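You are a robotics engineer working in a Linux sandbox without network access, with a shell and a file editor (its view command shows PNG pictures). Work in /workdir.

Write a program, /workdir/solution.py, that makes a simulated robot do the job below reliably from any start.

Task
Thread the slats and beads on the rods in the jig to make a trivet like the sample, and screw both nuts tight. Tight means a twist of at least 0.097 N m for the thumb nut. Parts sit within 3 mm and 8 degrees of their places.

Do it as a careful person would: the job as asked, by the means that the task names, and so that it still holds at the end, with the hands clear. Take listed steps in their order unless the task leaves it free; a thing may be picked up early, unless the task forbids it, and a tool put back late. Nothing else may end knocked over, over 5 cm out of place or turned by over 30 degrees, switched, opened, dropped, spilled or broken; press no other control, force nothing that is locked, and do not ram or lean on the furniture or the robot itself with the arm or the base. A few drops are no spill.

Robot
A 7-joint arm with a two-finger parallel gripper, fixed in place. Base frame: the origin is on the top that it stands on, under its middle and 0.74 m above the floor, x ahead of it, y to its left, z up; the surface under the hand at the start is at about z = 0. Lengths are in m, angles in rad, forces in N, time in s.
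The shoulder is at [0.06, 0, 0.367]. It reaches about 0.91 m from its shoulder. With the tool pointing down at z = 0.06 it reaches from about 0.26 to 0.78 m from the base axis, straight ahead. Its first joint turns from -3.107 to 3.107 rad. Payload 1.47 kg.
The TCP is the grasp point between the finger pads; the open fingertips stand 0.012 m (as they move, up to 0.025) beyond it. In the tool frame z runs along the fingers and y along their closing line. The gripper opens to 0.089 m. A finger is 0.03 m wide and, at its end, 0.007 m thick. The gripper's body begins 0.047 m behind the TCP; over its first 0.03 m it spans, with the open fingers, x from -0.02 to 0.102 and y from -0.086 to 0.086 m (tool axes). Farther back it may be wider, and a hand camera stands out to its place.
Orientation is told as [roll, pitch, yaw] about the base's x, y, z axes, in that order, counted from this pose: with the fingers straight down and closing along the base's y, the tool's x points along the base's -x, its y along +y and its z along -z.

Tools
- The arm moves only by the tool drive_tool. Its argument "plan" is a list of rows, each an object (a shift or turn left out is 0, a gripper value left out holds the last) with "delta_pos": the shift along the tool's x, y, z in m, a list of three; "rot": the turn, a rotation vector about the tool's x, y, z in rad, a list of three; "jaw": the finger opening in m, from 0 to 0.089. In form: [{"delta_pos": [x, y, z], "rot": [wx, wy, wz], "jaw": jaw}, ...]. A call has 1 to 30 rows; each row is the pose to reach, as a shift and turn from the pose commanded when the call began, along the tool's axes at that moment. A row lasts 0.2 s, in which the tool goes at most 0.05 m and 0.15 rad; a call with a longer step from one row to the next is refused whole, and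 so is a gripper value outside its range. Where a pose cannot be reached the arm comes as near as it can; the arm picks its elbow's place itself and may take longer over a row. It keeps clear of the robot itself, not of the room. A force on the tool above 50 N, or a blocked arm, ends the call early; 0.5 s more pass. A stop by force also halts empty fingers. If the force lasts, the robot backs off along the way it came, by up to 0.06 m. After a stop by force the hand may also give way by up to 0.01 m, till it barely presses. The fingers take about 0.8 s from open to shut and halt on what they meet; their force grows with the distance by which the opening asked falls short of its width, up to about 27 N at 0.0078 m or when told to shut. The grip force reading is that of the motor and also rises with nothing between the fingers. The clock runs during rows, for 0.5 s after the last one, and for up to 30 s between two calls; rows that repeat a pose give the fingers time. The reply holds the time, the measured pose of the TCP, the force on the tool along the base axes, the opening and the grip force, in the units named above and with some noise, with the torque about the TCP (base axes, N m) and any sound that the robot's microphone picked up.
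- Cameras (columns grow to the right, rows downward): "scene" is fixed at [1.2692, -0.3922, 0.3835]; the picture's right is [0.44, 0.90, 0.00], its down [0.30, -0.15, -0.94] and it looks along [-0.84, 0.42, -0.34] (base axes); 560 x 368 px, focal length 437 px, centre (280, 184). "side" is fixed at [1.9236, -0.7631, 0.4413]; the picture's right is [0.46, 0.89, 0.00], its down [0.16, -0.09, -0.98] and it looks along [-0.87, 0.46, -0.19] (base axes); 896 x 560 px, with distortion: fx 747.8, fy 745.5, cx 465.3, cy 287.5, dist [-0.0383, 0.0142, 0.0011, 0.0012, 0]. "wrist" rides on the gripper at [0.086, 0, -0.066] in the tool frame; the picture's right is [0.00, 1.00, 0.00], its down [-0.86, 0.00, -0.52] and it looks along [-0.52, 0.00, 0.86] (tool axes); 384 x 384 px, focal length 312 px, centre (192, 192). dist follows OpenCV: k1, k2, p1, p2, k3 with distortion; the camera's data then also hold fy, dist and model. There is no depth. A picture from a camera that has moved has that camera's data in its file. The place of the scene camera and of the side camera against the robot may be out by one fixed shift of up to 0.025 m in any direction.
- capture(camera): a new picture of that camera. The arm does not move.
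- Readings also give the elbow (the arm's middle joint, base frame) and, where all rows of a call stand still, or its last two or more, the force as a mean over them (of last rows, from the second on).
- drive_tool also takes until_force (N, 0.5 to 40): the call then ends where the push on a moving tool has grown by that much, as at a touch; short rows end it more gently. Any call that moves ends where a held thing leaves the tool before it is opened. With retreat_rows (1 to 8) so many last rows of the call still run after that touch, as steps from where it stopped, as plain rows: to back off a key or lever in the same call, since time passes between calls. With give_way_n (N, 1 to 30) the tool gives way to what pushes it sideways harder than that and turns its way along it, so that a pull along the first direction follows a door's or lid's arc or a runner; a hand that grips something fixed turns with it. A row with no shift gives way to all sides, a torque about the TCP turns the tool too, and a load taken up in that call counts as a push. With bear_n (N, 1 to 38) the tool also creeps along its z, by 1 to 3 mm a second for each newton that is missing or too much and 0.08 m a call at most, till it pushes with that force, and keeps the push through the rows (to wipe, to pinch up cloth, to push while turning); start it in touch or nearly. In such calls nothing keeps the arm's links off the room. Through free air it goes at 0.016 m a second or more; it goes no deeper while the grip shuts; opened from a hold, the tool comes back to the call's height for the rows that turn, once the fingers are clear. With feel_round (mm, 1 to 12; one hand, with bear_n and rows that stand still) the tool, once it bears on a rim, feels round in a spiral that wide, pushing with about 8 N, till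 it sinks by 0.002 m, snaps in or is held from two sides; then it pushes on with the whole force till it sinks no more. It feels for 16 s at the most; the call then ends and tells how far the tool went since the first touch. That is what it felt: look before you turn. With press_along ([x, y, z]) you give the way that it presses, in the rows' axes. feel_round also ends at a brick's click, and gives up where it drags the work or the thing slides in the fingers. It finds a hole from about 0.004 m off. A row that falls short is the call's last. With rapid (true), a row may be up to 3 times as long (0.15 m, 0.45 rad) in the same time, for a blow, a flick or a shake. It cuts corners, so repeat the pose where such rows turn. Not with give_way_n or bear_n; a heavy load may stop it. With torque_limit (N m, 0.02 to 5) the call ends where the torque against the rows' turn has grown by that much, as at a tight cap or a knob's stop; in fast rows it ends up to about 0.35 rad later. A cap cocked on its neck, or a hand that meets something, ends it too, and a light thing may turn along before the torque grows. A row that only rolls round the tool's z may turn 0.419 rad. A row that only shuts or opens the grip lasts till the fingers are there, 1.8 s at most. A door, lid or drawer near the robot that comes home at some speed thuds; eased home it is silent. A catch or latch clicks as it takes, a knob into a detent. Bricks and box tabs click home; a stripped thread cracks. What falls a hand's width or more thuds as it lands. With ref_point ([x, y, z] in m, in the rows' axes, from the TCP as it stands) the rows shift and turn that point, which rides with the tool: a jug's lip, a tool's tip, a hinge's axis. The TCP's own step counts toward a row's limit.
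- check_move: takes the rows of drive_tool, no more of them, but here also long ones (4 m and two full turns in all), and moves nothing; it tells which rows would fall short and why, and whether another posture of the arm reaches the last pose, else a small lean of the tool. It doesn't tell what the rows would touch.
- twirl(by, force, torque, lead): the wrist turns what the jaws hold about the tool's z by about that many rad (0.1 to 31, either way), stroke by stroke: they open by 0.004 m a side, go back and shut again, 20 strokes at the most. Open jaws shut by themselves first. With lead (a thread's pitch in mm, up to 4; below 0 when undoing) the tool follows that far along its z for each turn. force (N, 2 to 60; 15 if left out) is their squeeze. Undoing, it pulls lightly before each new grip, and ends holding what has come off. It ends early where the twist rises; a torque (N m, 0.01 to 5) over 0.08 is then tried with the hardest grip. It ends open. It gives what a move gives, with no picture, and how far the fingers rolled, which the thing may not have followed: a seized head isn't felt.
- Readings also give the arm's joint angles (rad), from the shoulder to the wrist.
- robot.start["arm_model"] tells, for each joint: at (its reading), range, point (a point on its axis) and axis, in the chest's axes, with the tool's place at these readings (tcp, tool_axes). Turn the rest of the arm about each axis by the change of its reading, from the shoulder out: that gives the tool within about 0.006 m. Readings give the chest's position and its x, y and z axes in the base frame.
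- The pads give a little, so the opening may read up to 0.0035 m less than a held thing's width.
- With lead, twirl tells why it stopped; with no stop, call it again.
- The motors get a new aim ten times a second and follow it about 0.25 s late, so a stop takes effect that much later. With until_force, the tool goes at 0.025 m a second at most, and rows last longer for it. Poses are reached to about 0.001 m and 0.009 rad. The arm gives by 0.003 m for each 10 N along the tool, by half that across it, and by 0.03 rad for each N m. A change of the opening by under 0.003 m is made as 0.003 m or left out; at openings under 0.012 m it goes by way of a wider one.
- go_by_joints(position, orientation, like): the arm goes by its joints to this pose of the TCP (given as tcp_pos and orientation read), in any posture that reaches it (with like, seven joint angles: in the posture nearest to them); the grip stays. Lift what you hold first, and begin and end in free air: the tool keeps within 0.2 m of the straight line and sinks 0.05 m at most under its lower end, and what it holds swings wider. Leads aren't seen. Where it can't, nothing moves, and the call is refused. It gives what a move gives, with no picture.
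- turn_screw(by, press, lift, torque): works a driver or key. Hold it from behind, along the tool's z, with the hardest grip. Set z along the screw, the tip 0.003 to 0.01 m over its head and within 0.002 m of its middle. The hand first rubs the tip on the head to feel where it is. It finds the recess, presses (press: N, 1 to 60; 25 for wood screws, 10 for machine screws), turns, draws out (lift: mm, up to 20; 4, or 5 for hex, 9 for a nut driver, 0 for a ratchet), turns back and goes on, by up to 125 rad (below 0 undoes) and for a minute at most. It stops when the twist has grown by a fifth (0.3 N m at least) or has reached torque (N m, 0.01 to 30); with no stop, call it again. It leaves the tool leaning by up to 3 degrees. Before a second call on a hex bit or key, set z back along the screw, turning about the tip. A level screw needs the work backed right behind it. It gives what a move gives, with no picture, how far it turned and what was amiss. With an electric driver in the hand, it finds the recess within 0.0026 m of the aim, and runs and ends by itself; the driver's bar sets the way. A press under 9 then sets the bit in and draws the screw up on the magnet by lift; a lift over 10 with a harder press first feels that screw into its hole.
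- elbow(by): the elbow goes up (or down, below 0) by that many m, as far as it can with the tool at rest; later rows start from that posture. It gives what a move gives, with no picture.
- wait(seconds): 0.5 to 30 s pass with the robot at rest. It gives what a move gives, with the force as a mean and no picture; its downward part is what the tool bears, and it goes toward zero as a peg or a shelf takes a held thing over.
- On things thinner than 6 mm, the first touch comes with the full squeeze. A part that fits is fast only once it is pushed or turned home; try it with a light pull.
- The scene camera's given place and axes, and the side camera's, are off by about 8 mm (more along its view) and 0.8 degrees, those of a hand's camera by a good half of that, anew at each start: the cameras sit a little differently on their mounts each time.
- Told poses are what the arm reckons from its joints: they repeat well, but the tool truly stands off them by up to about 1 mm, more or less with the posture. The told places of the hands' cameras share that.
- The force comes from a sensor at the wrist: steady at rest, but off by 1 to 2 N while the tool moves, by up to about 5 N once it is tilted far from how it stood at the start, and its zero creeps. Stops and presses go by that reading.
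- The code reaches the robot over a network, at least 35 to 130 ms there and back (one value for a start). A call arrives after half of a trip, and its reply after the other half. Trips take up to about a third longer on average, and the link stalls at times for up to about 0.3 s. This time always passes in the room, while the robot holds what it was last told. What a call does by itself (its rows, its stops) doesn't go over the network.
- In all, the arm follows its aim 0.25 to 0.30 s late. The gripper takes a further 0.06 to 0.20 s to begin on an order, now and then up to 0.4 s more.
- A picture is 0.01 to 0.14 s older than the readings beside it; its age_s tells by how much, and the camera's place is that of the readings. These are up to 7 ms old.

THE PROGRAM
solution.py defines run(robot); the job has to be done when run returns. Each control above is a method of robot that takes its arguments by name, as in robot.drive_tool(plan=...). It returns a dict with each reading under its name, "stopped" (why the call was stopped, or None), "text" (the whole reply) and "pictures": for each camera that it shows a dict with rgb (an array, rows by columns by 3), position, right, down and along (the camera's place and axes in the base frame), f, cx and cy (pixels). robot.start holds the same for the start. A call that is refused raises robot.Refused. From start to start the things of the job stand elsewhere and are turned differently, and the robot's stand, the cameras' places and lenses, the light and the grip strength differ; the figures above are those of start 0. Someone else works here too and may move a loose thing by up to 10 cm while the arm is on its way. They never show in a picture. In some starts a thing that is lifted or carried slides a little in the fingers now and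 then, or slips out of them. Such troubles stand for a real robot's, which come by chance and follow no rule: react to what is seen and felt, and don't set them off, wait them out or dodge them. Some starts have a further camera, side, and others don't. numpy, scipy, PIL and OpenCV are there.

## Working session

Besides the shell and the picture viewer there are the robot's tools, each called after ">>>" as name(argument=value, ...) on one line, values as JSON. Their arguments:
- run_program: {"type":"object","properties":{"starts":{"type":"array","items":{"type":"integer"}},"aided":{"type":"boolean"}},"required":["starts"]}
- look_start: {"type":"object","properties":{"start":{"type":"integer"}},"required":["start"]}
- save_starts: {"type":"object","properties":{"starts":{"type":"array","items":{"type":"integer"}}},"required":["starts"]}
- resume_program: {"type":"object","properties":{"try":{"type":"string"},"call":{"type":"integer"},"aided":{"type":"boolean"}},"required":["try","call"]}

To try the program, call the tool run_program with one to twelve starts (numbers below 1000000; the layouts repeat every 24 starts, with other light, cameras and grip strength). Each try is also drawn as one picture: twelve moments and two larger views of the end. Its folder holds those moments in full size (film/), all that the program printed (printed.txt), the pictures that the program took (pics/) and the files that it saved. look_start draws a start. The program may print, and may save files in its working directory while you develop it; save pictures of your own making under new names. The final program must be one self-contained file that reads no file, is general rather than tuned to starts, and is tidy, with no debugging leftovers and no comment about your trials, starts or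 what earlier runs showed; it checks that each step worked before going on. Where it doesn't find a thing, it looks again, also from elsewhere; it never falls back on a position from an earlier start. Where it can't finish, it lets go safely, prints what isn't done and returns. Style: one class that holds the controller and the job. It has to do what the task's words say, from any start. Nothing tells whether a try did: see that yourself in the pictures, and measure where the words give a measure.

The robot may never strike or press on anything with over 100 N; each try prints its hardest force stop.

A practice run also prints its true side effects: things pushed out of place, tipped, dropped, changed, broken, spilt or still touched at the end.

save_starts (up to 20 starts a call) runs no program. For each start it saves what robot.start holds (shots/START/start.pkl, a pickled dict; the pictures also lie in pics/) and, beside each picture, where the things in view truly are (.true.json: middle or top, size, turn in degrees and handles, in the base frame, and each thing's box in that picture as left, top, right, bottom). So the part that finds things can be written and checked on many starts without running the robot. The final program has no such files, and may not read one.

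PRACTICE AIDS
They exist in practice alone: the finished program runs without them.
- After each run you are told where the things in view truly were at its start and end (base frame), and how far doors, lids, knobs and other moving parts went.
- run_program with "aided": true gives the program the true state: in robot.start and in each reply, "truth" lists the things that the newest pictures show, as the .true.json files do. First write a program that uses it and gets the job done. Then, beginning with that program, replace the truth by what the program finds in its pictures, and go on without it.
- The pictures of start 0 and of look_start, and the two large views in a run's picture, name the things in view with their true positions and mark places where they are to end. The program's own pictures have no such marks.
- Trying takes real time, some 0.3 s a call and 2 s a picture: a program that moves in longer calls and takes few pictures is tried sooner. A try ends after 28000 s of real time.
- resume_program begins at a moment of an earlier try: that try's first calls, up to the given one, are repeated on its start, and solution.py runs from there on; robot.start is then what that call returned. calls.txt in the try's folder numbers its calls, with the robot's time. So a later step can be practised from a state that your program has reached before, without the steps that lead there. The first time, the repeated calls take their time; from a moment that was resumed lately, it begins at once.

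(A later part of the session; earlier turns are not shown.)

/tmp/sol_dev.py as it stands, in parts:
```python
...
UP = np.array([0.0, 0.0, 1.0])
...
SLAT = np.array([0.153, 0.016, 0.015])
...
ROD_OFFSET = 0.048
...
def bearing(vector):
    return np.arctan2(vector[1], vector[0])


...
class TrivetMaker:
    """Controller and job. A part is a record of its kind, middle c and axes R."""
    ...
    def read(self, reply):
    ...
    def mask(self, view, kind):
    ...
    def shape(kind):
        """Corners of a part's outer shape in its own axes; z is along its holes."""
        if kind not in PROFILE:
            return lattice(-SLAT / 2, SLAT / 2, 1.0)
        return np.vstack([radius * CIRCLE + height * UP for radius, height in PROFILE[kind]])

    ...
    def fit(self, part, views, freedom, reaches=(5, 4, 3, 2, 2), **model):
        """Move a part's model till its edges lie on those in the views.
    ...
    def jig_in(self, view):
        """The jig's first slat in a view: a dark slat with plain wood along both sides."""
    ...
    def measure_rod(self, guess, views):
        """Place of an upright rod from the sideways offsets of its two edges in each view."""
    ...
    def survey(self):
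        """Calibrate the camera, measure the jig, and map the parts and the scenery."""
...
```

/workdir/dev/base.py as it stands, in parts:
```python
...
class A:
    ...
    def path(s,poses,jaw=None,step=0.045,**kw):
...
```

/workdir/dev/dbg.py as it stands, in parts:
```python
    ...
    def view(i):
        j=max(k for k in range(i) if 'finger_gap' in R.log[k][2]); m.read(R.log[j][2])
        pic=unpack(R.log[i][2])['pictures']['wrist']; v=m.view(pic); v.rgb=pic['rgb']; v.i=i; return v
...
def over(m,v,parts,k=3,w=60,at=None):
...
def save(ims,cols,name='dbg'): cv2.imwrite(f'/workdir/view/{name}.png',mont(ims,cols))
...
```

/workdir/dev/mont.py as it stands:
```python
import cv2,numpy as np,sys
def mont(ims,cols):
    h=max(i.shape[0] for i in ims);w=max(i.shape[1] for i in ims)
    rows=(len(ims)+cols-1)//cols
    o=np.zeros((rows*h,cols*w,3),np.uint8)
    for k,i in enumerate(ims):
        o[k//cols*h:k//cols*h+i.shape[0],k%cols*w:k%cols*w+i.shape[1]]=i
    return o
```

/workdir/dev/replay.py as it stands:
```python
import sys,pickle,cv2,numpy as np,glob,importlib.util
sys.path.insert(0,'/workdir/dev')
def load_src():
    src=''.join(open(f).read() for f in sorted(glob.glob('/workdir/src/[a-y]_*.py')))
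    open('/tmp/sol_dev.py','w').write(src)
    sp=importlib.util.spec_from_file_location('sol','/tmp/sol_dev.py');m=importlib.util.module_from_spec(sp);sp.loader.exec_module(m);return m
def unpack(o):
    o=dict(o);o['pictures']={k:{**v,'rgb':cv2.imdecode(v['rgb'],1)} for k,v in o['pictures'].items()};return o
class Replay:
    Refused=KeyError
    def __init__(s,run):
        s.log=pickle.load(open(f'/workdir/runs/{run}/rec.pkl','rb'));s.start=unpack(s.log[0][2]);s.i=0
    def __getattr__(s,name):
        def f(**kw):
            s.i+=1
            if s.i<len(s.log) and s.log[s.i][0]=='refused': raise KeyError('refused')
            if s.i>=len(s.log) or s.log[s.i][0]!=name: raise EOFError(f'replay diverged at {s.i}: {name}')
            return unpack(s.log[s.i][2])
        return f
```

```bash
cd /workdir; sed -i "s/re.findall(r'#(\\\\d+)',' '.join(L))\[-1\]/(re.findall(r'#(\\\\d+)',' '.join(L)) or [0])[-1]/" dev/summ.py; python3 dev/summ.py '021_start39' '021_start40' '021_start46' '021_start38'; ls runs/021_start38 runs/021_start40; cat dev/dbg.py dev/calls.py dev/truth.py
```

```text
== 021_start39 The trivet is built and both nuts are tight. | refused 0 stock 4 putdown 5 calls 1026
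   #72 INJECT lateral bead [ 364.8 -314.2 218.2]
   #73 TEXT heard: thud
   #78 drive stopped at [ 359.4 -320.6 199.9] aim [ 359.25 -319.7 197.54] F [0. 0.3 0.8] guard row 6
   #87 seen_seated(bead, [ 360.5 -321.4 0. ], 0.0265) -> False
   #95 felt_seated(bead, [ 360.5 -321.4 0. ], 0.0265) -> False
   #465 drive stopped at [ 394.4 -355. 131.1] aim [ 393.79 -354.93 127.16] F [-0.3 -0.1 -0.1] guard row 15
   #511 INJECT carry bead [ 357.9 -109.1 73.2]
   #613 INJECT tip bead [ 359.9 -320.7 208.5]
   #617 drive stopped at [ 360.1 -321. 199.9] aim [ 359.8 -320.6 197.5] F [-0.5 0. -0.1] guard row 6
   tighten 0.1575 grip 27.0 
   tighten 0.1525 grip 26.8 
== 021_start40 The trivet is built and both nuts are tight. | refused 0 stock 4 putdown 6 calls 998
   #67 TEXT heard: thud
   #94 TEXT heard: thud
   #265 INJECT tip bead [392.3 360.9 208.2]
   #272 drive stopped at [391.6 360.9 199.7] aim [392.1 360.89 196.79] F [-0.1 -0.2 0.2] guard row 6
   #319 INJECT aside pale [354.7 465.2 222.3]
   #430 TEXT stopped in row 18: the held thing left the tool; the commanded pose is now the measured one
   #430 drive stopped at [389.1 499.8 143.5] aim [388.48 499.94 222.1 ] F [ 0.5 0.8 -0.1] stopped in row 18: the held thing left the tool; the commanded 
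   #521 INJECT lateral bead [423.4 329.9 219.9]
   #528 drive stopped at [392.1 360.7 199.6] aim [392.15 360.36 197.11] F [0.3 0.2 0.5] guard row 6
   #537 seen_seated(bead, [392.1 361.1 0. ], 0.1369) -> False
   #544 felt_seated(bead, [392.1 361.1 0. ], 0.1369) -> False
   tighten 0.1525 grip 28.4 
   tighten 0.1500 grip 28.5 
== 021_start46 The trivet is built and both nuts are tight. | refused 0 stock 7 putdown 4 calls 1145
   #67 INJECT aside bead [533.8 128.4 223. ]
   #68 TEXT heard: thud
   #156 INJECT carry pale [600.9 129.7 73.3]
   #247 TEXT stopped in row 8: the held thing left the tool; the commanded pose is now the measured one
   #247 drive stopped at [557.9 135.1 72.9] aim [629.73 127.83 222.2 ] F [ 0.2 0.1 -0.4] stopped in row 8: the held thing left the tool; the commanded po
   #379 INJECT tip bead [628.9 27.7 207.7]
   #383 drive stopped at [629.3 28.1 199.5] aim [628.8 27.7 196.8] F [0.5 0.3 0.5] guard row 6
   #403 INJECT aside pale [579.6 -71. 223.1]
   #404 TEXT heard: thud
   #445 INJECT aside pale [579.5 -72.1 223.5]
   #507 measure(bead[344.7 133.7 6.3] y0 t0 m0.94 h0.83 v6, [3]) -> False TRUE black bead [402. 159. 6.] y-77 t0
   #777 drive stopped at [532.7 28.5 199.6] aim [532.87 28.74 198.1 ] F [ 1.4 0.4 -2.9] guard row 5
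   #778 TEXT the tool went since the first touch: [-0.0033, -0.0003, -0.0009]
   #778 feel_for_hole() -> True [529.7 28.3 196.2] chest axes: [[1.0, 0.0, 0.0001], [0.0, 1.0, 0.0], [-0.0001, 0.0, 1.0]]
   tighten 0.1600 grip 27.8 
   tighten 0.1425 grip 27.8 
== 021_start38 Not finished: the rods were not found on the jig. Still to be fitted: 10 x bead, 2 x nut, 3 x pale, 2 x dark. | refused 0 stock 0 putdown 0 calls 0
runs/021_start38:
calls.txt
film
film.png
notes.txt
pics
printed.txt
rec.pkl
solution.py

runs/021_start40:
calls.txt
film
film.png
notes.txt
pics
printed.txt
rec.pkl
solution.py
from maps import *
import os
def state(r,fresh=False):
    """maker after calibration (cached) and a function giving the view of call i"""
    R=Replay(r); f=f'/tmp/state_{r}.pkl'
    m=TrivetMaker(R)
    if os.path.exists(f) and not fresh: vars(m).update(pickle.load(open(f,'rb')))
    else:
        m.take_stock=lambda v: None
        caps=iter([i for i,l in enumerate(R.log) if l[0]=='capture'])
        def look():
            i=next(caps); j=max(k for k in range(i) if 'finger_gap' in R.log[k][2]); m.read(R.log[j][2])
            return m.view(unpack(R.log[i][2])['pictures']['wrist'])
        m.look=look; m.travel=m.go=lambda *a,**k: True
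        m.survey(); del m.take_stock, m.look, m.travel, m.go
        pickle.dump({k:v for k,v in vars(m).items() if k!='robot'},open(f,'wb'))
    def view(i):
        j=max(k for k in range(i) if 'finger_gap' in R.log[k][2]); m.read(R.log[j][2])
        pic=unpack(R.log[i][2])['pictures']['wrist']; v=m.view(pic); v.rgb=pic['rgb']; v.i=i; return v
    m.log=R.log; m.caps=[i for i,l in enumerate(R.log) if l[0]=='capture']
    return m,view
def over(m,v,parts,k=3,w=60,at=None):
    c=m.project(v,parts[0].c) if at is None else np.array(at); x0,y0=(c-w).round().astype(int)
    rgb=v.rgb.copy(); rgb[~v.clear]=rgb[~v.clear]*0.75+[0,0,30]
    im=cv2.resize(cv2.getRectSubPix(rgb,(2*w+1,2*w+1),(float(x0+w),float(y0+w)))[...,::-1],None,fx=k,fy=k,interpolation=cv2.INTER_CUBIC)
    im=(255*(im/255.)**0.7).astype(np.uint8)
    for p,col in zip(parts,((0,0,255),(0,255,0),(255,255,0))):
        own,_,_=m.outline(v,p)
        for q in m.project(v,own@p.R.T+p.c): cv2.circle(im,tuple(((q-[x0,y0]+0.5)*k).astype(int)),1,col,-1)
    cv2.putText(im,str(v.i),(3,14),0,0.5,(0,255,255),1)
    return im
def save(ims,cols,name='dbg'): cv2.imwrite(f'/workdir/view/{name}.png',mont(ims,cols))
np.set_printoptions(precision=2,suppress=True,linewidth=180)
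import sys
from replay import *
R=Replay(sys.argv[1])
for i in range(int(sys.argv[2]),int(sys.argv[3])+1):
    n,k,o=R.log[i]
    if 'tcp_pos' in o: print(i,n[:5],len(k.get('plan',[])),[r['jaw'] for r in k.get('plan',[]) if 'jaw' in r][:1],(np.array(o['tcp_pos'])*1000).round(1),np.round(o['orientation'],2),'gap',o['finger_gap'],'g',o['grip_force'],'F',o['ft_force'],o['ft_torque'],'t',o['clock'],str(o['stopped'])[:30])
    else: print(i,n)
import json,pickle,glob,numpy as np
def truth(s):
    T={}
    for f in glob.glob(f'/workdir/shots/{s}/pics/*.true.json'):
        for t in json.load(open(f))['things']:
            T[(t['name'],tuple(t['centre']))]=t
    return sorted(T.values(),key=lambda t:t['name'])
if __name__=='__main__':
  for s in range(24):
    d=pickle.load(open(f'/workdir/shots/{s}/start.pkl','rb'))
    T=truth(s)
    print('==',s,d['tcp_pos'],d['orientation'],d['chest position'],list(d['pictures']),d['pictures']['wrist']['f'], len(T))
    print('  beads',' '.join('(%.0f,%.0f,%.0f%s)'%(*(np.array(t['centre'])*1000),'' if t['tilt']==0 else ' T%d'%t['tilt']) for t in T if 'bead' in t['name']))
    print('  nuts',' '.join('(%.0f,%.0f,%.0f%s)'%(*(np.array(t['centre'])*1000),'' if t['tilt']==0 else ' T%d'%t['tilt']) for t in T if 'nut' in t['name']))
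    print('  slats',' '.join('%s(%.0f,%.0f,%.0f y%d%s)'%(t['name'][0],*(np.array(t['centre'])*1000),t['yaw'],'' if t['tilt']==0 else ' T%d'%t['tilt']) for t in T if 'slat' in t['name']))
    print('  sizes',{(t['name'],tuple(t['size'])) for t in T})
```

```bash
cd /workdir/dev; cat replay.py maps.py | head -80; cat > t_jig.py <<'E'
import sys
from dbg import *
def get(r):
    R=Replay(r); m=TrivetMaker(R); store={}
    caps=iter([i for i,l in enumerate(R.log) if l[0]=='capture'])
    def look():
        i=next(caps); j=max(k for k in range(i) if 'finger_gap' in R.log[k][2]); m.read(R.log[j][2])
        pic=unpack(R.log[i][2])['pictures']['wrist']; v=m.view(pic); v.rgb=pic['rgb']; v.i=i; return v
    m.look=look; m.travel=m.go=lambda *a,**k: True
    class Stop(Exception): pass
    def mj(views,close): store['v']=views; store['c']=close; raise Stop
    m.measure_jig=mj
    try: m.survey()
    except Stop: pass
    del m.measure_jig
    return m,store['v'],store['c']
if __name__=='__main__':
    m,views,close=get(sys.argv[1])
    print('mount',m.mount*1000,'jig',m.jig.c*1000,np.degrees(bearing(m.jig.R[:,0])))
    j=m.jig_in(views[0]); print('again',j and (j.c*1000,np.degrees(bearing(j.R[:,0]))))
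    m.jig=j or m.jig
    top=np.array([*SLAT[:2],0.002])
    s0=Record(kind='dark',c=m.jig.c-0.001*UP,R=m.jig.R)
    slat=m.fit(s0,views,[0.01,0.01,0.003,0,0,0.1],size=top)
    print(slat.c*1000,np.degrees(bearing(slat.R[:,0])),slat.match)
    guesses=[slat.c*[1,1,0]+side*ROD_OFFSET*slat.R[:,0] for side in (-1,1)]
    rods=[m.measure_rod(g,close) for g in guesses]
    print(np.array(guesses)*1000,np.array(rods)*1000)
    save([over(m,v,[s0,slat],2,110) for v in [views[0]]+views[-2:]+close[:3]],3)
E
python3 t_jig.py 021_start38
```

```text
import sys,pickle,cv2,numpy as np,glob,importlib.util
sys.path.insert(0,'/workdir/dev')
def load_src():
    src=''.join(open(f).read() for f in sorted(glob.glob('/workdir/src/[a-y]_*.py')))
    open('/tmp/sol_dev.py','w').write(src)
    sp=importlib.util.spec_from_file_location('sol','/tmp/sol_dev.py');m=importlib.util.module_from_spec(sp);sp.loader.exec_module(m);return m
def unpack(o):
    o=dict(o);o['pictures']={k:{**v,'rgb':cv2.imdecode(v['rgb'],1)} for k,v in o['pictures'].items()};return o
class Replay:
    Refused=KeyError
    def __init__(s,run):
        s.log=pickle.load(open(f'/workdir/runs/{run}/rec.pkl','rb'));s.start=unpack(s.log[0][2]);s.i=0
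    def __getattr__(s,name):
        def f(**kw):
            s.i+=1
            if s.i<len(s.log) and s.log[s.i][0]=='refused': raise KeyError('refused')
            if s.i>=len(s.log) or s.log[s.i][0]!=name: raise EOFError(f'replay diverged at {s.i}: {name}')
            return unpack(s.log[s.i][2])
        return f
import sys;sys.path.insert(0,'/workdir/dev')
from replay import *
from mont import mont
S=load_src(); sys.modules['sol']=S; globals().update({k:v for k,v in vars(S).items() if not k.startswith('__')})
def surveyed(r):
    R=Replay(r); m=TrivetMaker(R); views=[]; look=m.look
    def lk():
        v=look(); v.rgb=unpack(R.log[R.i][2])['pictures']['wrist']['rgb']; views.append(v); return v
    m.look=lk
    try: m.survey()
    except EOFError as e: print(r,e)
    del m.look
    return m,views
def draw(m,k=700):
    n=int(1.1*k); im=np.zeros((n,n,3),np.uint8)
    def px(P):
        q=(np.atleast_2d(P)-m.jig.c)@m.jig.R
        return np.c_[n/2-q[:,1]*k,n/2-q[:,0]*k].round().astype(int).clip(0,n-1)
    for x,y in px(m.free_table): im[y-1:y+2,x-1:x+2]=(110,80,60)
    sc=m.scenery[np.argsort(m.scenery[:,2])]
    for (x,y),z in zip(px(sc),sc[:,2]): im[y-1:y+2,x-1:x+2]=(60,140,190) if z<0.03 else (0,int(min(255,z*1100)),255-int(min(255,z*1100)))
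    for p in m.loose:
        col={'bead':(255,255,255),'nut':(0,255,255),'pale':(180,255,180),'dark':(255,0,255)}[p.kind]
        cv2.polylines(im,[cv2.convexHull(px(m.surface(p)))],True,col,1)
        if p.seen<3 or p.match<0.7: cv2.putText(im,'%d/%.0f'%(p.seen,p.match*100),tuple(px(p.c)[0]+[6,0]),0,0.35,col)
    return im
if __name__=='__main__':
    ims=[]
    for r in sys.argv[1:]:
        m,v=surveyed(r); im=draw(m); cv2.putText(im,r,(5,20),0,0.6,(255,255,255)); ims.append(im)
    cv2.imwrite('/workdir/view/maps.png',mont(ims,2))
mount [-0.09 -0.37 -1.97 -4.11 -1.25  0.31] jig [541.61 -22.09  26.5 ] 0.0
again (array([518.76, -21.28,  26.5 ]), np.float64(0.0))
[518.9  -21.81  23.24] 0.20346350503538305 0.7676394565417434
[[470.9  -21.98   0.  ]
 [566.9  -21.64   0.  ]] [[474.67 -20.61   0.  ]
 [568.04 -17.74   0.  ]]
```

View /workdir/view/dbg.png

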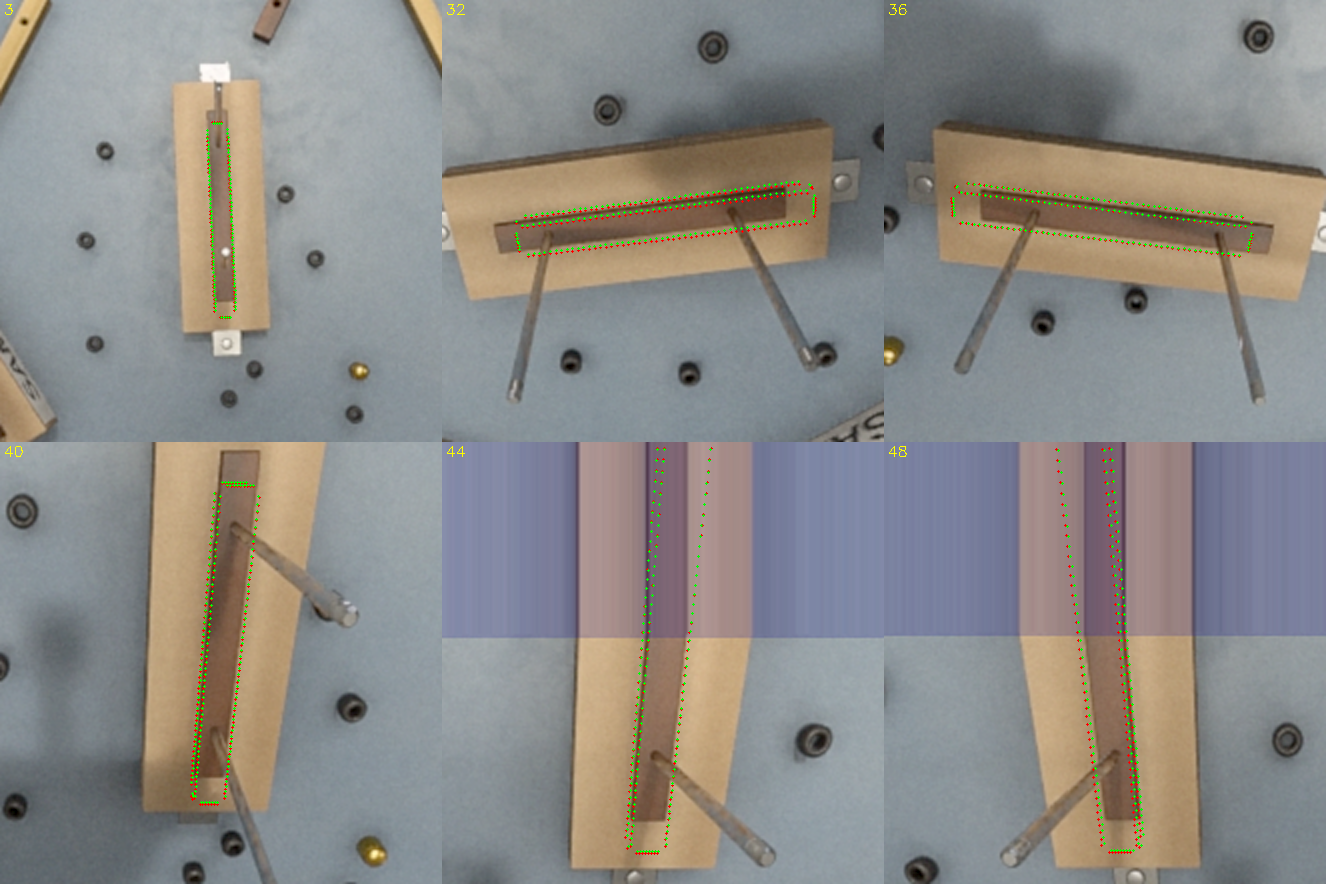

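```bash
cd /workdir/dev; cat > /tmp/t1.py <<'E'
import sys; sys.path.insert(0,'/workdir/dev')
from t_jig import *
m,views,close=get('021_start38')
print(m.wood_hue)
ims=[]
for v in [views[0],views[-1],views[2],views[3]]:
    ims.append(v.rgb[...,::-1].copy())
for v in [views[0],views[-1],views[2],views[3]]:
    im=np.zeros_like(v.rgb); im[m.mask(v,'dark')]=(255,0,255); im[m.mask(v,'pale')]=(0,255,0); im[m.mask(v,'wood')]=(60,120,180); ims.append(im)
save(ims,4)
m.jig=m.jig_in(views[0])
top=np.array([*SLAT[:2],0.002])
for x in np.arange(-4,5)*0.006:
    s=m.fit(Record(kind='dark',c=m.jig.c-0.001*UP+x*m.jig.R[:,0],R=m.jig.R),views,[0.01,0.01,0.003,0,0,0.1],size=top)
    print(x,s.c*1000,s.match,s.support)
E
python3 /tmp/t1.py
```

```text
0.5718343
-0.024 [494.6  -21.83  23.22] 0.6940967451750352 904.4080589630709
-0.018000000000000002 [502.97 -21.82  23.22] 0.7328481999522622 965.1610793371294
-0.012 [507.62 -21.81  23.19] 0.7459248275337685 983.1289226895069
-0.006 [507.77 -21.81  23.18] 0.7487522312690346 988.3529452751256
0.0 [518.9  -21.81  23.24] 0.7676394565417434 1021.7281166570605
0.006 [531.3  -21.77  23.3 ] 0.8533611111519459 1135.82363894324
0.012 [531.3  -21.76  23.31] 0.8521098034882195 1134.1581484428202
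0.018000000000000002 [531.3  -21.76  23.3 ] 0.8529505243800591 1135.2771479498588
0.024 [537.79 -21.74  23.29] 0.7870055729762162 1056.1614789340822
```

View /workdir/view/dbg.png

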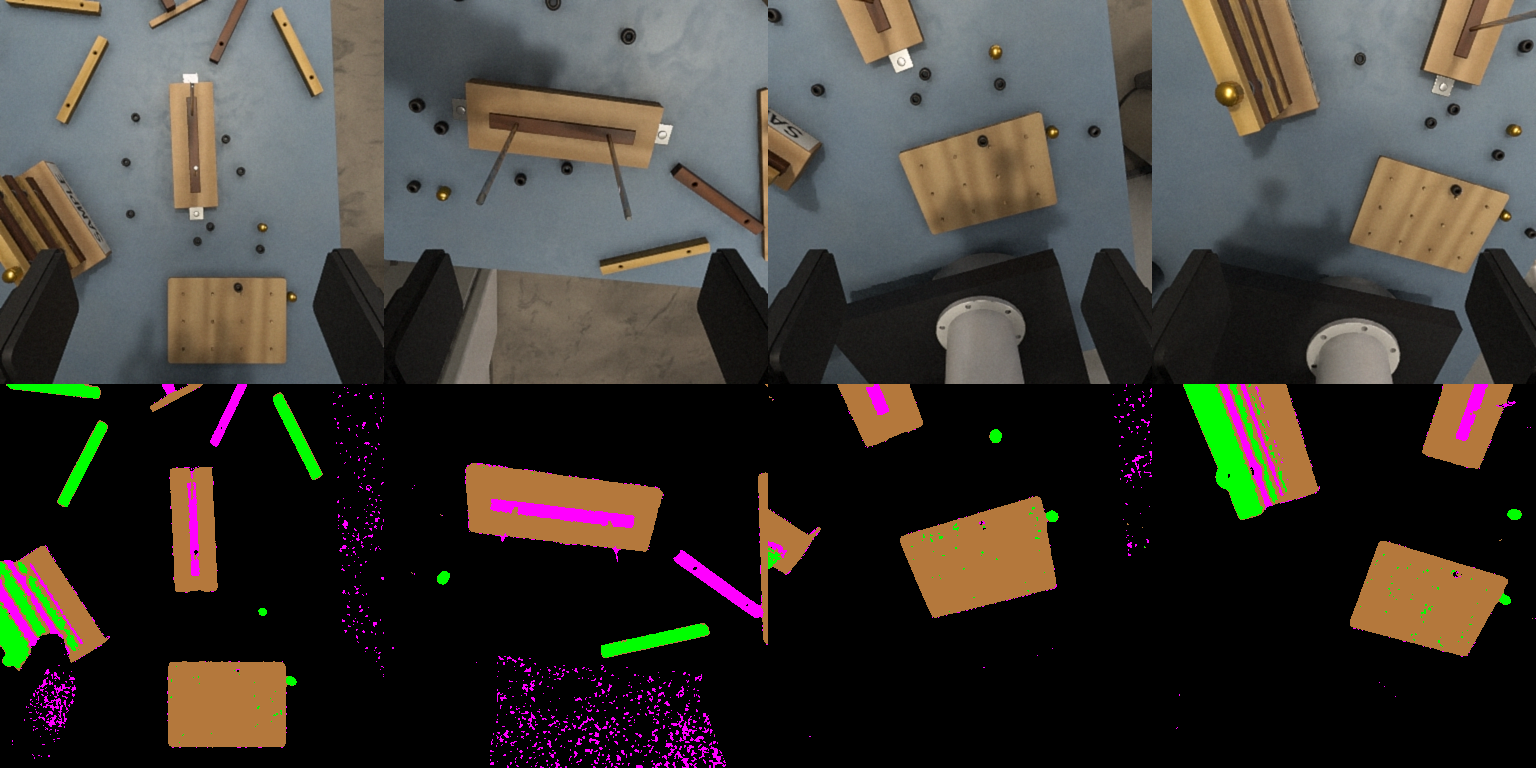

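```bash
cd /workdir/dev; cat ed.py; cat > /tmp/t2.py <<'E'
import sys; sys.path.insert(0,'/workdir/dev')
from t_jig import *
for r in sys.argv[1:]:
    try: m,views,close=get(r)
    except Exception as e: print(r,'ERR',e); continue
    j0=m.jig; m.jig=m.jig_in(views[0]) or m.jig
    top=np.array([*SLAT[:2],0.002])
    S=[m.fit(Record(kind='dark',c=m.jig.c-0.001*UP+x*m.jig.R[:,0],R=m.jig.R),views,[0.01,0.01,0.003,0,0,0.1],size=top) for x in np.arange(-3,4)*0.008]
    s=max(S,key=lambda s:s.support)
    g=[s.c*[1,1,0]+side*ROD_OFFSET*s.R[:,0] for side in (-1,1)]
    rods=[m.measure_rod(x,close) for x in g]
    print(r,'guess off',((j0.c-s.c)@s.R*1000)[:2],((m.jig.c-s.c)@s.R*1000)[:2],'z %.1f m %.2f'%(s.c[2]*1000,s.match),'sup',np.array([x.support for x in S]).round(),'rod-guess',((np.array(rods)-g)@s.R*1000)[:,:2].ravel(),flush=True)
E
ls ../runs | grep -E '^02[01]|^019' > /tmp/rl; (python3 /tmp/t2.py $(head -12 /tmp/rl) > /tmp/o1 &) ; python3 /tmp/t2.py $(tail -12 /tmp/rl) > /tmp/o2; sleep 10; cat /tmp/o1 /tmp/o2
```

```text
def sub(f,a,b,n=1):
    f='/workdir/src/'+f; s=open(f).read(); assert s.count(a)>=1,(f,a)
    if n: assert s.count(a)==n,(f,a,s.count(a))
    open(f,'w').write(s.replace(a,b))
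def method(f,name,new):
    """replace a method (with its decorator left in place)"""
    import re
    f='/workdir/src/'+f; s=open(f).read(); a=s.index('    def %s('%name)
    m=re.search(r'\n\n(    (def |@|# ---)|\Z)',s[a:]); b=a+m.start()+1 if m else len(s)
    open(f,'w').write(s[:a]+new.strip('\n')+'\n'+s[b:])
019_start17 guess off [1.21 0.67] [-3.31  0.  ] z 23.4 m 0.84 sup [ 970.  992. 1024. 1110. 1108. 1041.  972.] rod-guess [-0.28 -0.12 -0.04 -0.39]
019_start21 guess off [ 2.26 -1.5 ] [-0.61  0.04] z 23.3 m 0.88 sup [1059. 1067. 1182. 1182. 1184. 1002. 1011.] rod-guess [ 0.09 -0.06  0.2   0.29]
019_start23 guess off [-15.04  -3.1 ] [-5.58  0.66] z 23.7 m 0.84 sup [ 947.  981.  989. 1153. 1153. 1149.  950.] rod-guess [-0.18  0.05 -0.08  0.87]
019_start24 guess off [ 1.22 -3.22] [-1.45 -1.4 ] z 23.2 m 0.85 sup [1010. 1024. 1156. 1155. 1155. 1035. 1023.] rod-guess [ 0.09 -0.17  0.23  0.52]
019_start26 guess off [-0.93 -0.25] [0.46 2.55] z 23.1 m 0.84 sup [ 991.  986. 1163. 1162. 1077. 1044. 1044.] rod-guess [ 0.26  0.22  0.23 -0.29]
019_start30 guess off [-2.3  -1.95] [-1.25  0.6 ] z 23.1 m 0.85 sup [1042. 1046. 1173. 1174. 1175. 1032. 1014.] rod-guess [-0.27  0.25 -0.16 -0.16]
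019_start32 guess off [-0.42  4.22] [-3.21  1.09] z 23.0 m 0.83 sup [ 908.  935.  981. 1097. 1098.  983.  938.] rod-guess [0.07 0.08 0.19 0.16]
019_start34 guess off [  4.33 -10.24] [-1.  -0.2] z 23.1 m 0.83 sup [1008. 1010. 1015. 1117. 1118.  954.  936.] rod-guess [-0.18 -0.   -0.05 -0.41]
019_start40 guess off [ 0.73 -3.62] [ 0.87 -0.12] z 23.5 m 0.88 sup [1069. 1086. 1246. 1248. 1245. 1098. 1101.] rod-guess [-0.39  0.03 -0.14  0.28]
019_start42 guess off [ 0.11 -7.9 ] [-2.93  0.15] z 23.4 m 0.89 sup [1078. 1082. 1158. 1265. 1264. 1163. 1061.] rod-guess [ 0.2  -0.1   0.2   0.14]
019_start43 guess off [-8.62  3.56] [-3.31  0.29] z 23.7 m 0.89 sup [1057. 1055. 1129. 1233. 1236. 1141. 1077.] rod-guess [-0.09 -0.03  0.01 -0.31]
019_start46 guess off [-12.41  -1.76] [-1.98  1.16] z 23.5 m 0.87 sup [1064. 1066. 1210. 1211. 1209. 1129. 1041.] rod-guess [-0.06 -0.13 -0.07 -0.51]
020_start25 guess off [-3.01 -6.68] [-0.49 -1.34] z 23.3 m 0.86 sup [1022. 1024. 1170. 1173. 1171. 1011.  986.] rod-guess [-0.11 -0.06  0.06  0.11]
020_start44 guess off [-3.21  7.15] [-2.02 -1.12] z 23.2 m 0.82 sup [ 958.  974. 1000. 1098. 1097.  956.  929.] rod-guess [-0.12  0.6  -0.2   0.2 ]
021_start26 guess off [-2.16  0.37] [-0.78  0.52] z 23.4 m 0.84 sup [ 987.  993. 1163. 1161. 1161. 1032. 1031.] rod-guess [ 0.33  0.39  0.37 -0.51]
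021_start27 guess off [1.61 2.5 ] [-0.09 -1.39] z 23.4 m 0.87 sup [1017. 1018. 1172. 1173. 1172.  992.  984.] rod-guess [-0.2   0.1   0.03  0.07]
021_start29 guess off [-1.21  1.89] [-2.93 -0.09] z 22.6 m 0.83 sup [1002. 1004. 1060. 1146. 1147. 1067.  977.] rod-guess [ 0.12  0.79 -0.12 -0.42]
021_start31 guess off [-2.63  6.78] [-0.4   0.02] z 23.4 m 0.87 sup [1068. 1072. 1181. 1180. 1183. 1003. 1006.] rod-guess [-0.33  0.23 -0.25 -0.24]
021_start36 guess off [ 9.24 -4.98] [0.74 0.31] z 23.2 m 0.77 sup [ 931.  935. 1065. 1064. 1064.  873.  865.] rod-guess [ 0.1  -0.34  0.13  0.07]
021_start37 guess off [-2.62  7.4 ] [-0.12 -0.31] z 23.1 m 0.87 sup [1038. 1065. 1218. 1216. 1216. 1029. 1030.] rod-guess [0.17 0.16 0.2  0.15]
021_start38 guess off [10.31 -0.36] [-12.54   0.53] z 23.3 m 0.85 sup [ 904.  972.  987. 1022. 1136. 1136. 1056.] rod-guess [-0.56 -0.36 -0.17 -0.  ]
021_start39 guess off [-4.48 -3.91] [-1.59 -1.21] z 23.3 m 0.78 sup [ 950.  962. 1080. 1081. 1080.  902.  872.] rod-guess [ 0.07  0.31  0.03 -0.08]
021_start40 guess off [ 0.85 -3.62] [ 0.91 -0.01] z 23.7 m 0.87 sup [1070. 1086. 1242. 1242. 1240. 1101. 1100.] rod-guess [-0.35 -0.19 -0.21  0.57]
021_start46 guess off [-9.99 -1.45] [0.51 1.38] z 23.6 m 0.87 sup [1081. 1084. 1216. 1216. 1141. 1049. 1049.] rod-guess [-0.19  0.17 -0.15 -0.63]
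```

View /workdir/runs/021_start40/film.png

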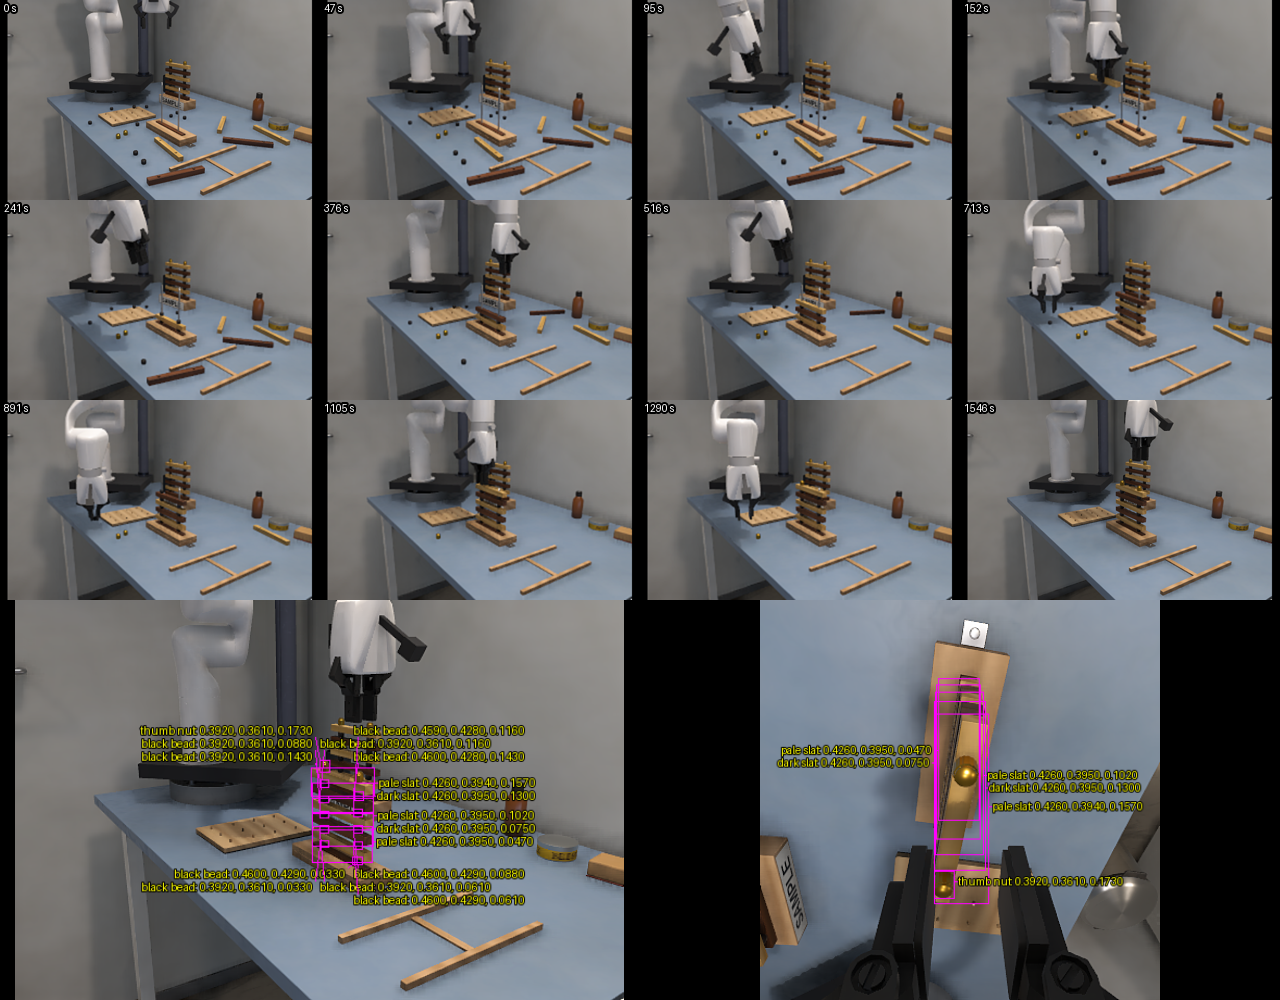

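```bash
cd /workdir; ls runs/021_start40/film; python3 - <<'E'
import cv2,glob,numpy as np,sys
sys.path.insert(0,'dev')
from mont import mont
F=sorted(glob.glob('runs/021_start40/film/*.png'))
ims=[]
for f in F[:12]:
    im=cv2.imread(f); h,w=im.shape[:2]
    c=im[int(h*.42):int(h*.8),int(w*.62):]
    c=cv2.resize(c,(400,260),interpolation=cv2.INTER_CUBIC); cv2.putText(c,f.split('/')[-1],(3,14),0,0.5,(0,255,255),1); ims.append(c)
cv2.imwrite('view/dbg.png',mont(ims,4))
E
sed -n '/#3[0-9][0-9] /p;/#4[0-9][0-9] /p' runs/021_start40/notes.txt | cut -c1-210
```

```text
00_0s.png
01_47s.png
02_95s.png
03_152s.png
04_241s.png
05_376s.png
06_516s.png
07_713s.png
08_891s.png
09_1105s.png
10_1290s.png
11_1546s.png
 #304 seen_seated(bead, [459.5 429.6   0. ], 0.0817) -> True  
#304 add(bead, [1]) -> None  
  #304 grip_for(pale[310.5 574.    7.5] y172 t0 m0.88 h1.03 v6) -> pose[310. 574.  28.] tilt 0 gap 30 cost 0.6 room 20.0 sq True  
  #314 measure(pale[310.3 573.6   7.5] y172 t0 m0.86 h1.25 v6, [3]) -> True TRUE pale slat [310. 573.   8.] y-8 t0 
  #314 grip_for(pale[310.3 573.6   7.5] y172 t0 m0.86 h1.25 v6) -> pose[310. 574.  28.] tilt 0 gap 30 cost 0.6 room 20.0 sq True  
 #318 pick(pale[310.3 573.6   7.5] y172 t0 m0.86 h1.25 v6) -> True gap 16.0 held pale[-0.1  0.  21.1] y180 t0 m0.86 h1.25 v6 
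    #319 INJECT aside pale [354.7 465.2 222.3]
    #320 TEXT heard: thud
    #322 carry False [354.61 465.56 222.6 ] [ 0.76  0.39  0.27  1.85 -0.13  0.91  0.3 ]
 #322 start_on_rods([425.8 395.3   0. ], 0.0050) -> False  
 #344 take_stock([10]) -> None 
  #344 grip_for(pale[355.  465.    7.5] y46 t0 m0.81 h1.00 v5) -> pose[355. 465.  28.] tilt 0 gap 30 cost 0.1 room 20.0 sq True  
  #353 measure(pale[354.4 465.1   7.5] y46 t0 m0.78 h1.33 v5, [3]) -> True TRUE pale slat [354. 464.   8.] y46 t0 
  #353 grip_for(pale[354.4 465.1   7.5] y46 t0 m0.78 h1.33 v5) -> pose[354. 465.  28.] tilt 0 gap 30 cost 0.1 room 20.0 sq True  
 #358 pick(pale[354.4 465.1   7.5] y46 t0 m0.78 h1.33 v5) -> True gap 16.0 held pale[ 0.5  0.  20.2] y0 t0 m0.78 h1.33 v5 
  #360 check_held() -> True pale[ 0.3  0.  21.2] y0 t0 m0.83 h1.33 v5 
 #363 start_on_rods([425.8 395.3   0. ], 0.0050) -> True  
 #369 seen_seated(pale, [425.8 395.3   0. ], 0.0943) -> True  
#369 add(pale, [0, 1]) -> None  
  #369 grip_for(bead[198.7 202.8  18.3] y0 t0 m0.94 h0.95 v6) -> pose[199. 203.  43.] tilt 0 gap 28 cost 0.3 room 6.5 sq True  
  #378 measure(bead[198.6 202.8  18.3] y0 t0 m0.82 h1.29 v6, [3]) -> True TRUE black bead [198. 202.  18.] y99 t0 
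  #378 grip_for(bead[198.6 202.8  18.3] y0 t0 m0.82 h1.29 v6) -> pose[199. 203.  43.] tilt 0 gap 28 cost 0.3 room 6.5 sq True  
 #385 pick(bead[198.6 202.8  18.3] y0 t0 m0.82 h1.29 v6) -> True gap 13.7 held bead[ 0.2  0.  25.1] y0 t0 m0.82 h1.29 v6 
  #387 check_held() -> True bead[-0.9  0.  25.1] y-155 t0 m0.92 h1.29 v6 
 #390 start_on_rods([392.1 361.1   0. ], 0.0050) -> True  
 #396 seen_seated(bead, [392.1 361.1   0. ], 0.1093) -> True  
#396 add(bead, [0]) -> None  
  #396 grip_for(bead[147.  245.9   6.3] y0 t0 m0.93 h0.93 v5) -> pose[155. 247.  31.] tilt 20 gap 28 cost 9.6 room 4.9 sq False  
  #406 measure(bead[147.7 245.9   6.3] y0 t0 m0.90 h1.30 v5, [3]) -> True TRUE black bead [146. 245.   6.] y-121 t0 
  #406 grip_for(bead[147.7 245.9   6.3] y0 t0 m0.90 h1.30 v5) -> pose[156. 247.  31.] tilt 20 gap 28 cost 9.7 room 4.5 sq False  
 #410 pick(bead[147.7 245.9   6.3] y0 t0 m0.90 h1.30 v5) -> True gap 14.3 held bead[ 0.3  0.  26.4] y180 t20 m0.90 h1.30 v5 
    #413 drive stopped at [203.6 348.   31.2] aim [203.37 348.18  25.2 ] F [0.4 0.4 0.9] stopped in row 17: the force on the tool changed by as much as was asked; the commanded po
 #415 put_down() -> None  
  #415 grip_for(bead[200.4 339.9   6.3] y-147 t0 m0.90 h1.30 v0) -> pose[200. 340.  28.] tilt 0 gap 28 cost 0.0 room 20.0 sq True  
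  #425 measure(bead[200.5 338.9   6.3] y0 t0 m0.78 h1.49 v0, [3]) -> True TRUE black bead [200. 338.   6.] y-64 t0 
  #425 grip_for(bead[200.5 338.9   6.3] y0 t0 m0.78 h1.49 v0) -> pose[200. 339.  28.] tilt 0 gap 28 cost 0.0 room 20.0 sq True  
 #429 pick(bead[200.5 338.9   6.3] y0 t0 m0.78 h1.49 v0) -> True gap 14.3 held bead[-0.3  0.  21.8] y-90 t0 m0.78 h1.49 v0 
    #430 TEXT stopped in row 18: the held thing left the tool; the commanded pose is now the measured one
    #430 drive stopped at [389.1 499.8 143.5] aim [388.48 499.94 222.1 ] F [ 0.5  0.8 -0.1] stopped in row 18: the held thing left the tool; the commanded pose is now the measured on
    #430 carry False [388.48 499.94 222.1 ] [ 1.03  0.65 -0.05  1.68  0.05  0.81  0.16]
 #430 start_on_rods([459.5 429.6   0. ], 0.0050) -> False  
 #452 take_stock([10]) -> None 
  #452 grip_for(bead[386.6 499.4   6.3] y0 t0 m0.94 h1.02 v5) -> pose[387. 499.  28.] tilt 0 gap 28 cost 0.0 room 20.0 sq True  
  #461 measure(bead[386.9 499.6   6.3] y0 t0 m0.81 h1.38 v5, [3]) -> True TRUE black bead [386. 499.   6.] y-43 t0 
  #461 grip_for(bead[386.9 499.6   6.3] y0 t0 m0.81 h1.38 v5) -> pose[387. 500.  28.] tilt 0 gap 28 cost 0.0 room 20.0 sq True  
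 #465 pick(bead[386.9 499.6   6.3] y0 t0 m0.81 h1.38 v5) -> True gap 14.0 held bead[ 0.2  0.  21.6] y0 t0 m0.81 h1.38 v5 
  #467 check_held() -> True bead[ 0.6  0.  21.6] y-134 t0 m0.87 h1.38 v5 
 #471 start_on_rods([459.5 429.6   0. ], 0.0050) -> True  
 #477 seen_seated(bead, [459.5 429.6   0. ], 0.1093) -> True  
#477 add(bead, [1]) -> None  [11s]
  #477 grip_for(dark[161.2 599.4   7.5] y111 t0 m0.80 h0.73 v2) -> pose[161. 599.  28.] tilt 0 gap 30 cost 0.3 room 19.5 sq True  
  #487 measure(dark[160.4 599.9   7.5] y111 t0 m0.75 h1.96 v2, [3]) -> True TRUE dark slat [160. 599.   8.] y-69 t0 
  #487 grip_for(dark[160.4 599.9   7.5] y111 t0 m0.75 h1.96 v2) -> pose[160. 600.  28.] tilt 0 gap 30 cost 0.3 room 18.6 sq True  
 #491 pick(dark[160.4 599.9   7.5] y111 t0 m0.75 h1.96 v2) -> True gap 16.0 held dark[-0.5  0.  20.6] y0 t0 m0.75 h1.96 v2 
  #493 check_held() -> True dark[-0.1  0.  21.4] y0 t0 m0.77 h1.96 v2 
 #498 start_on_rods([425.8 395.3   0. ], 0.0050) -> True  
```

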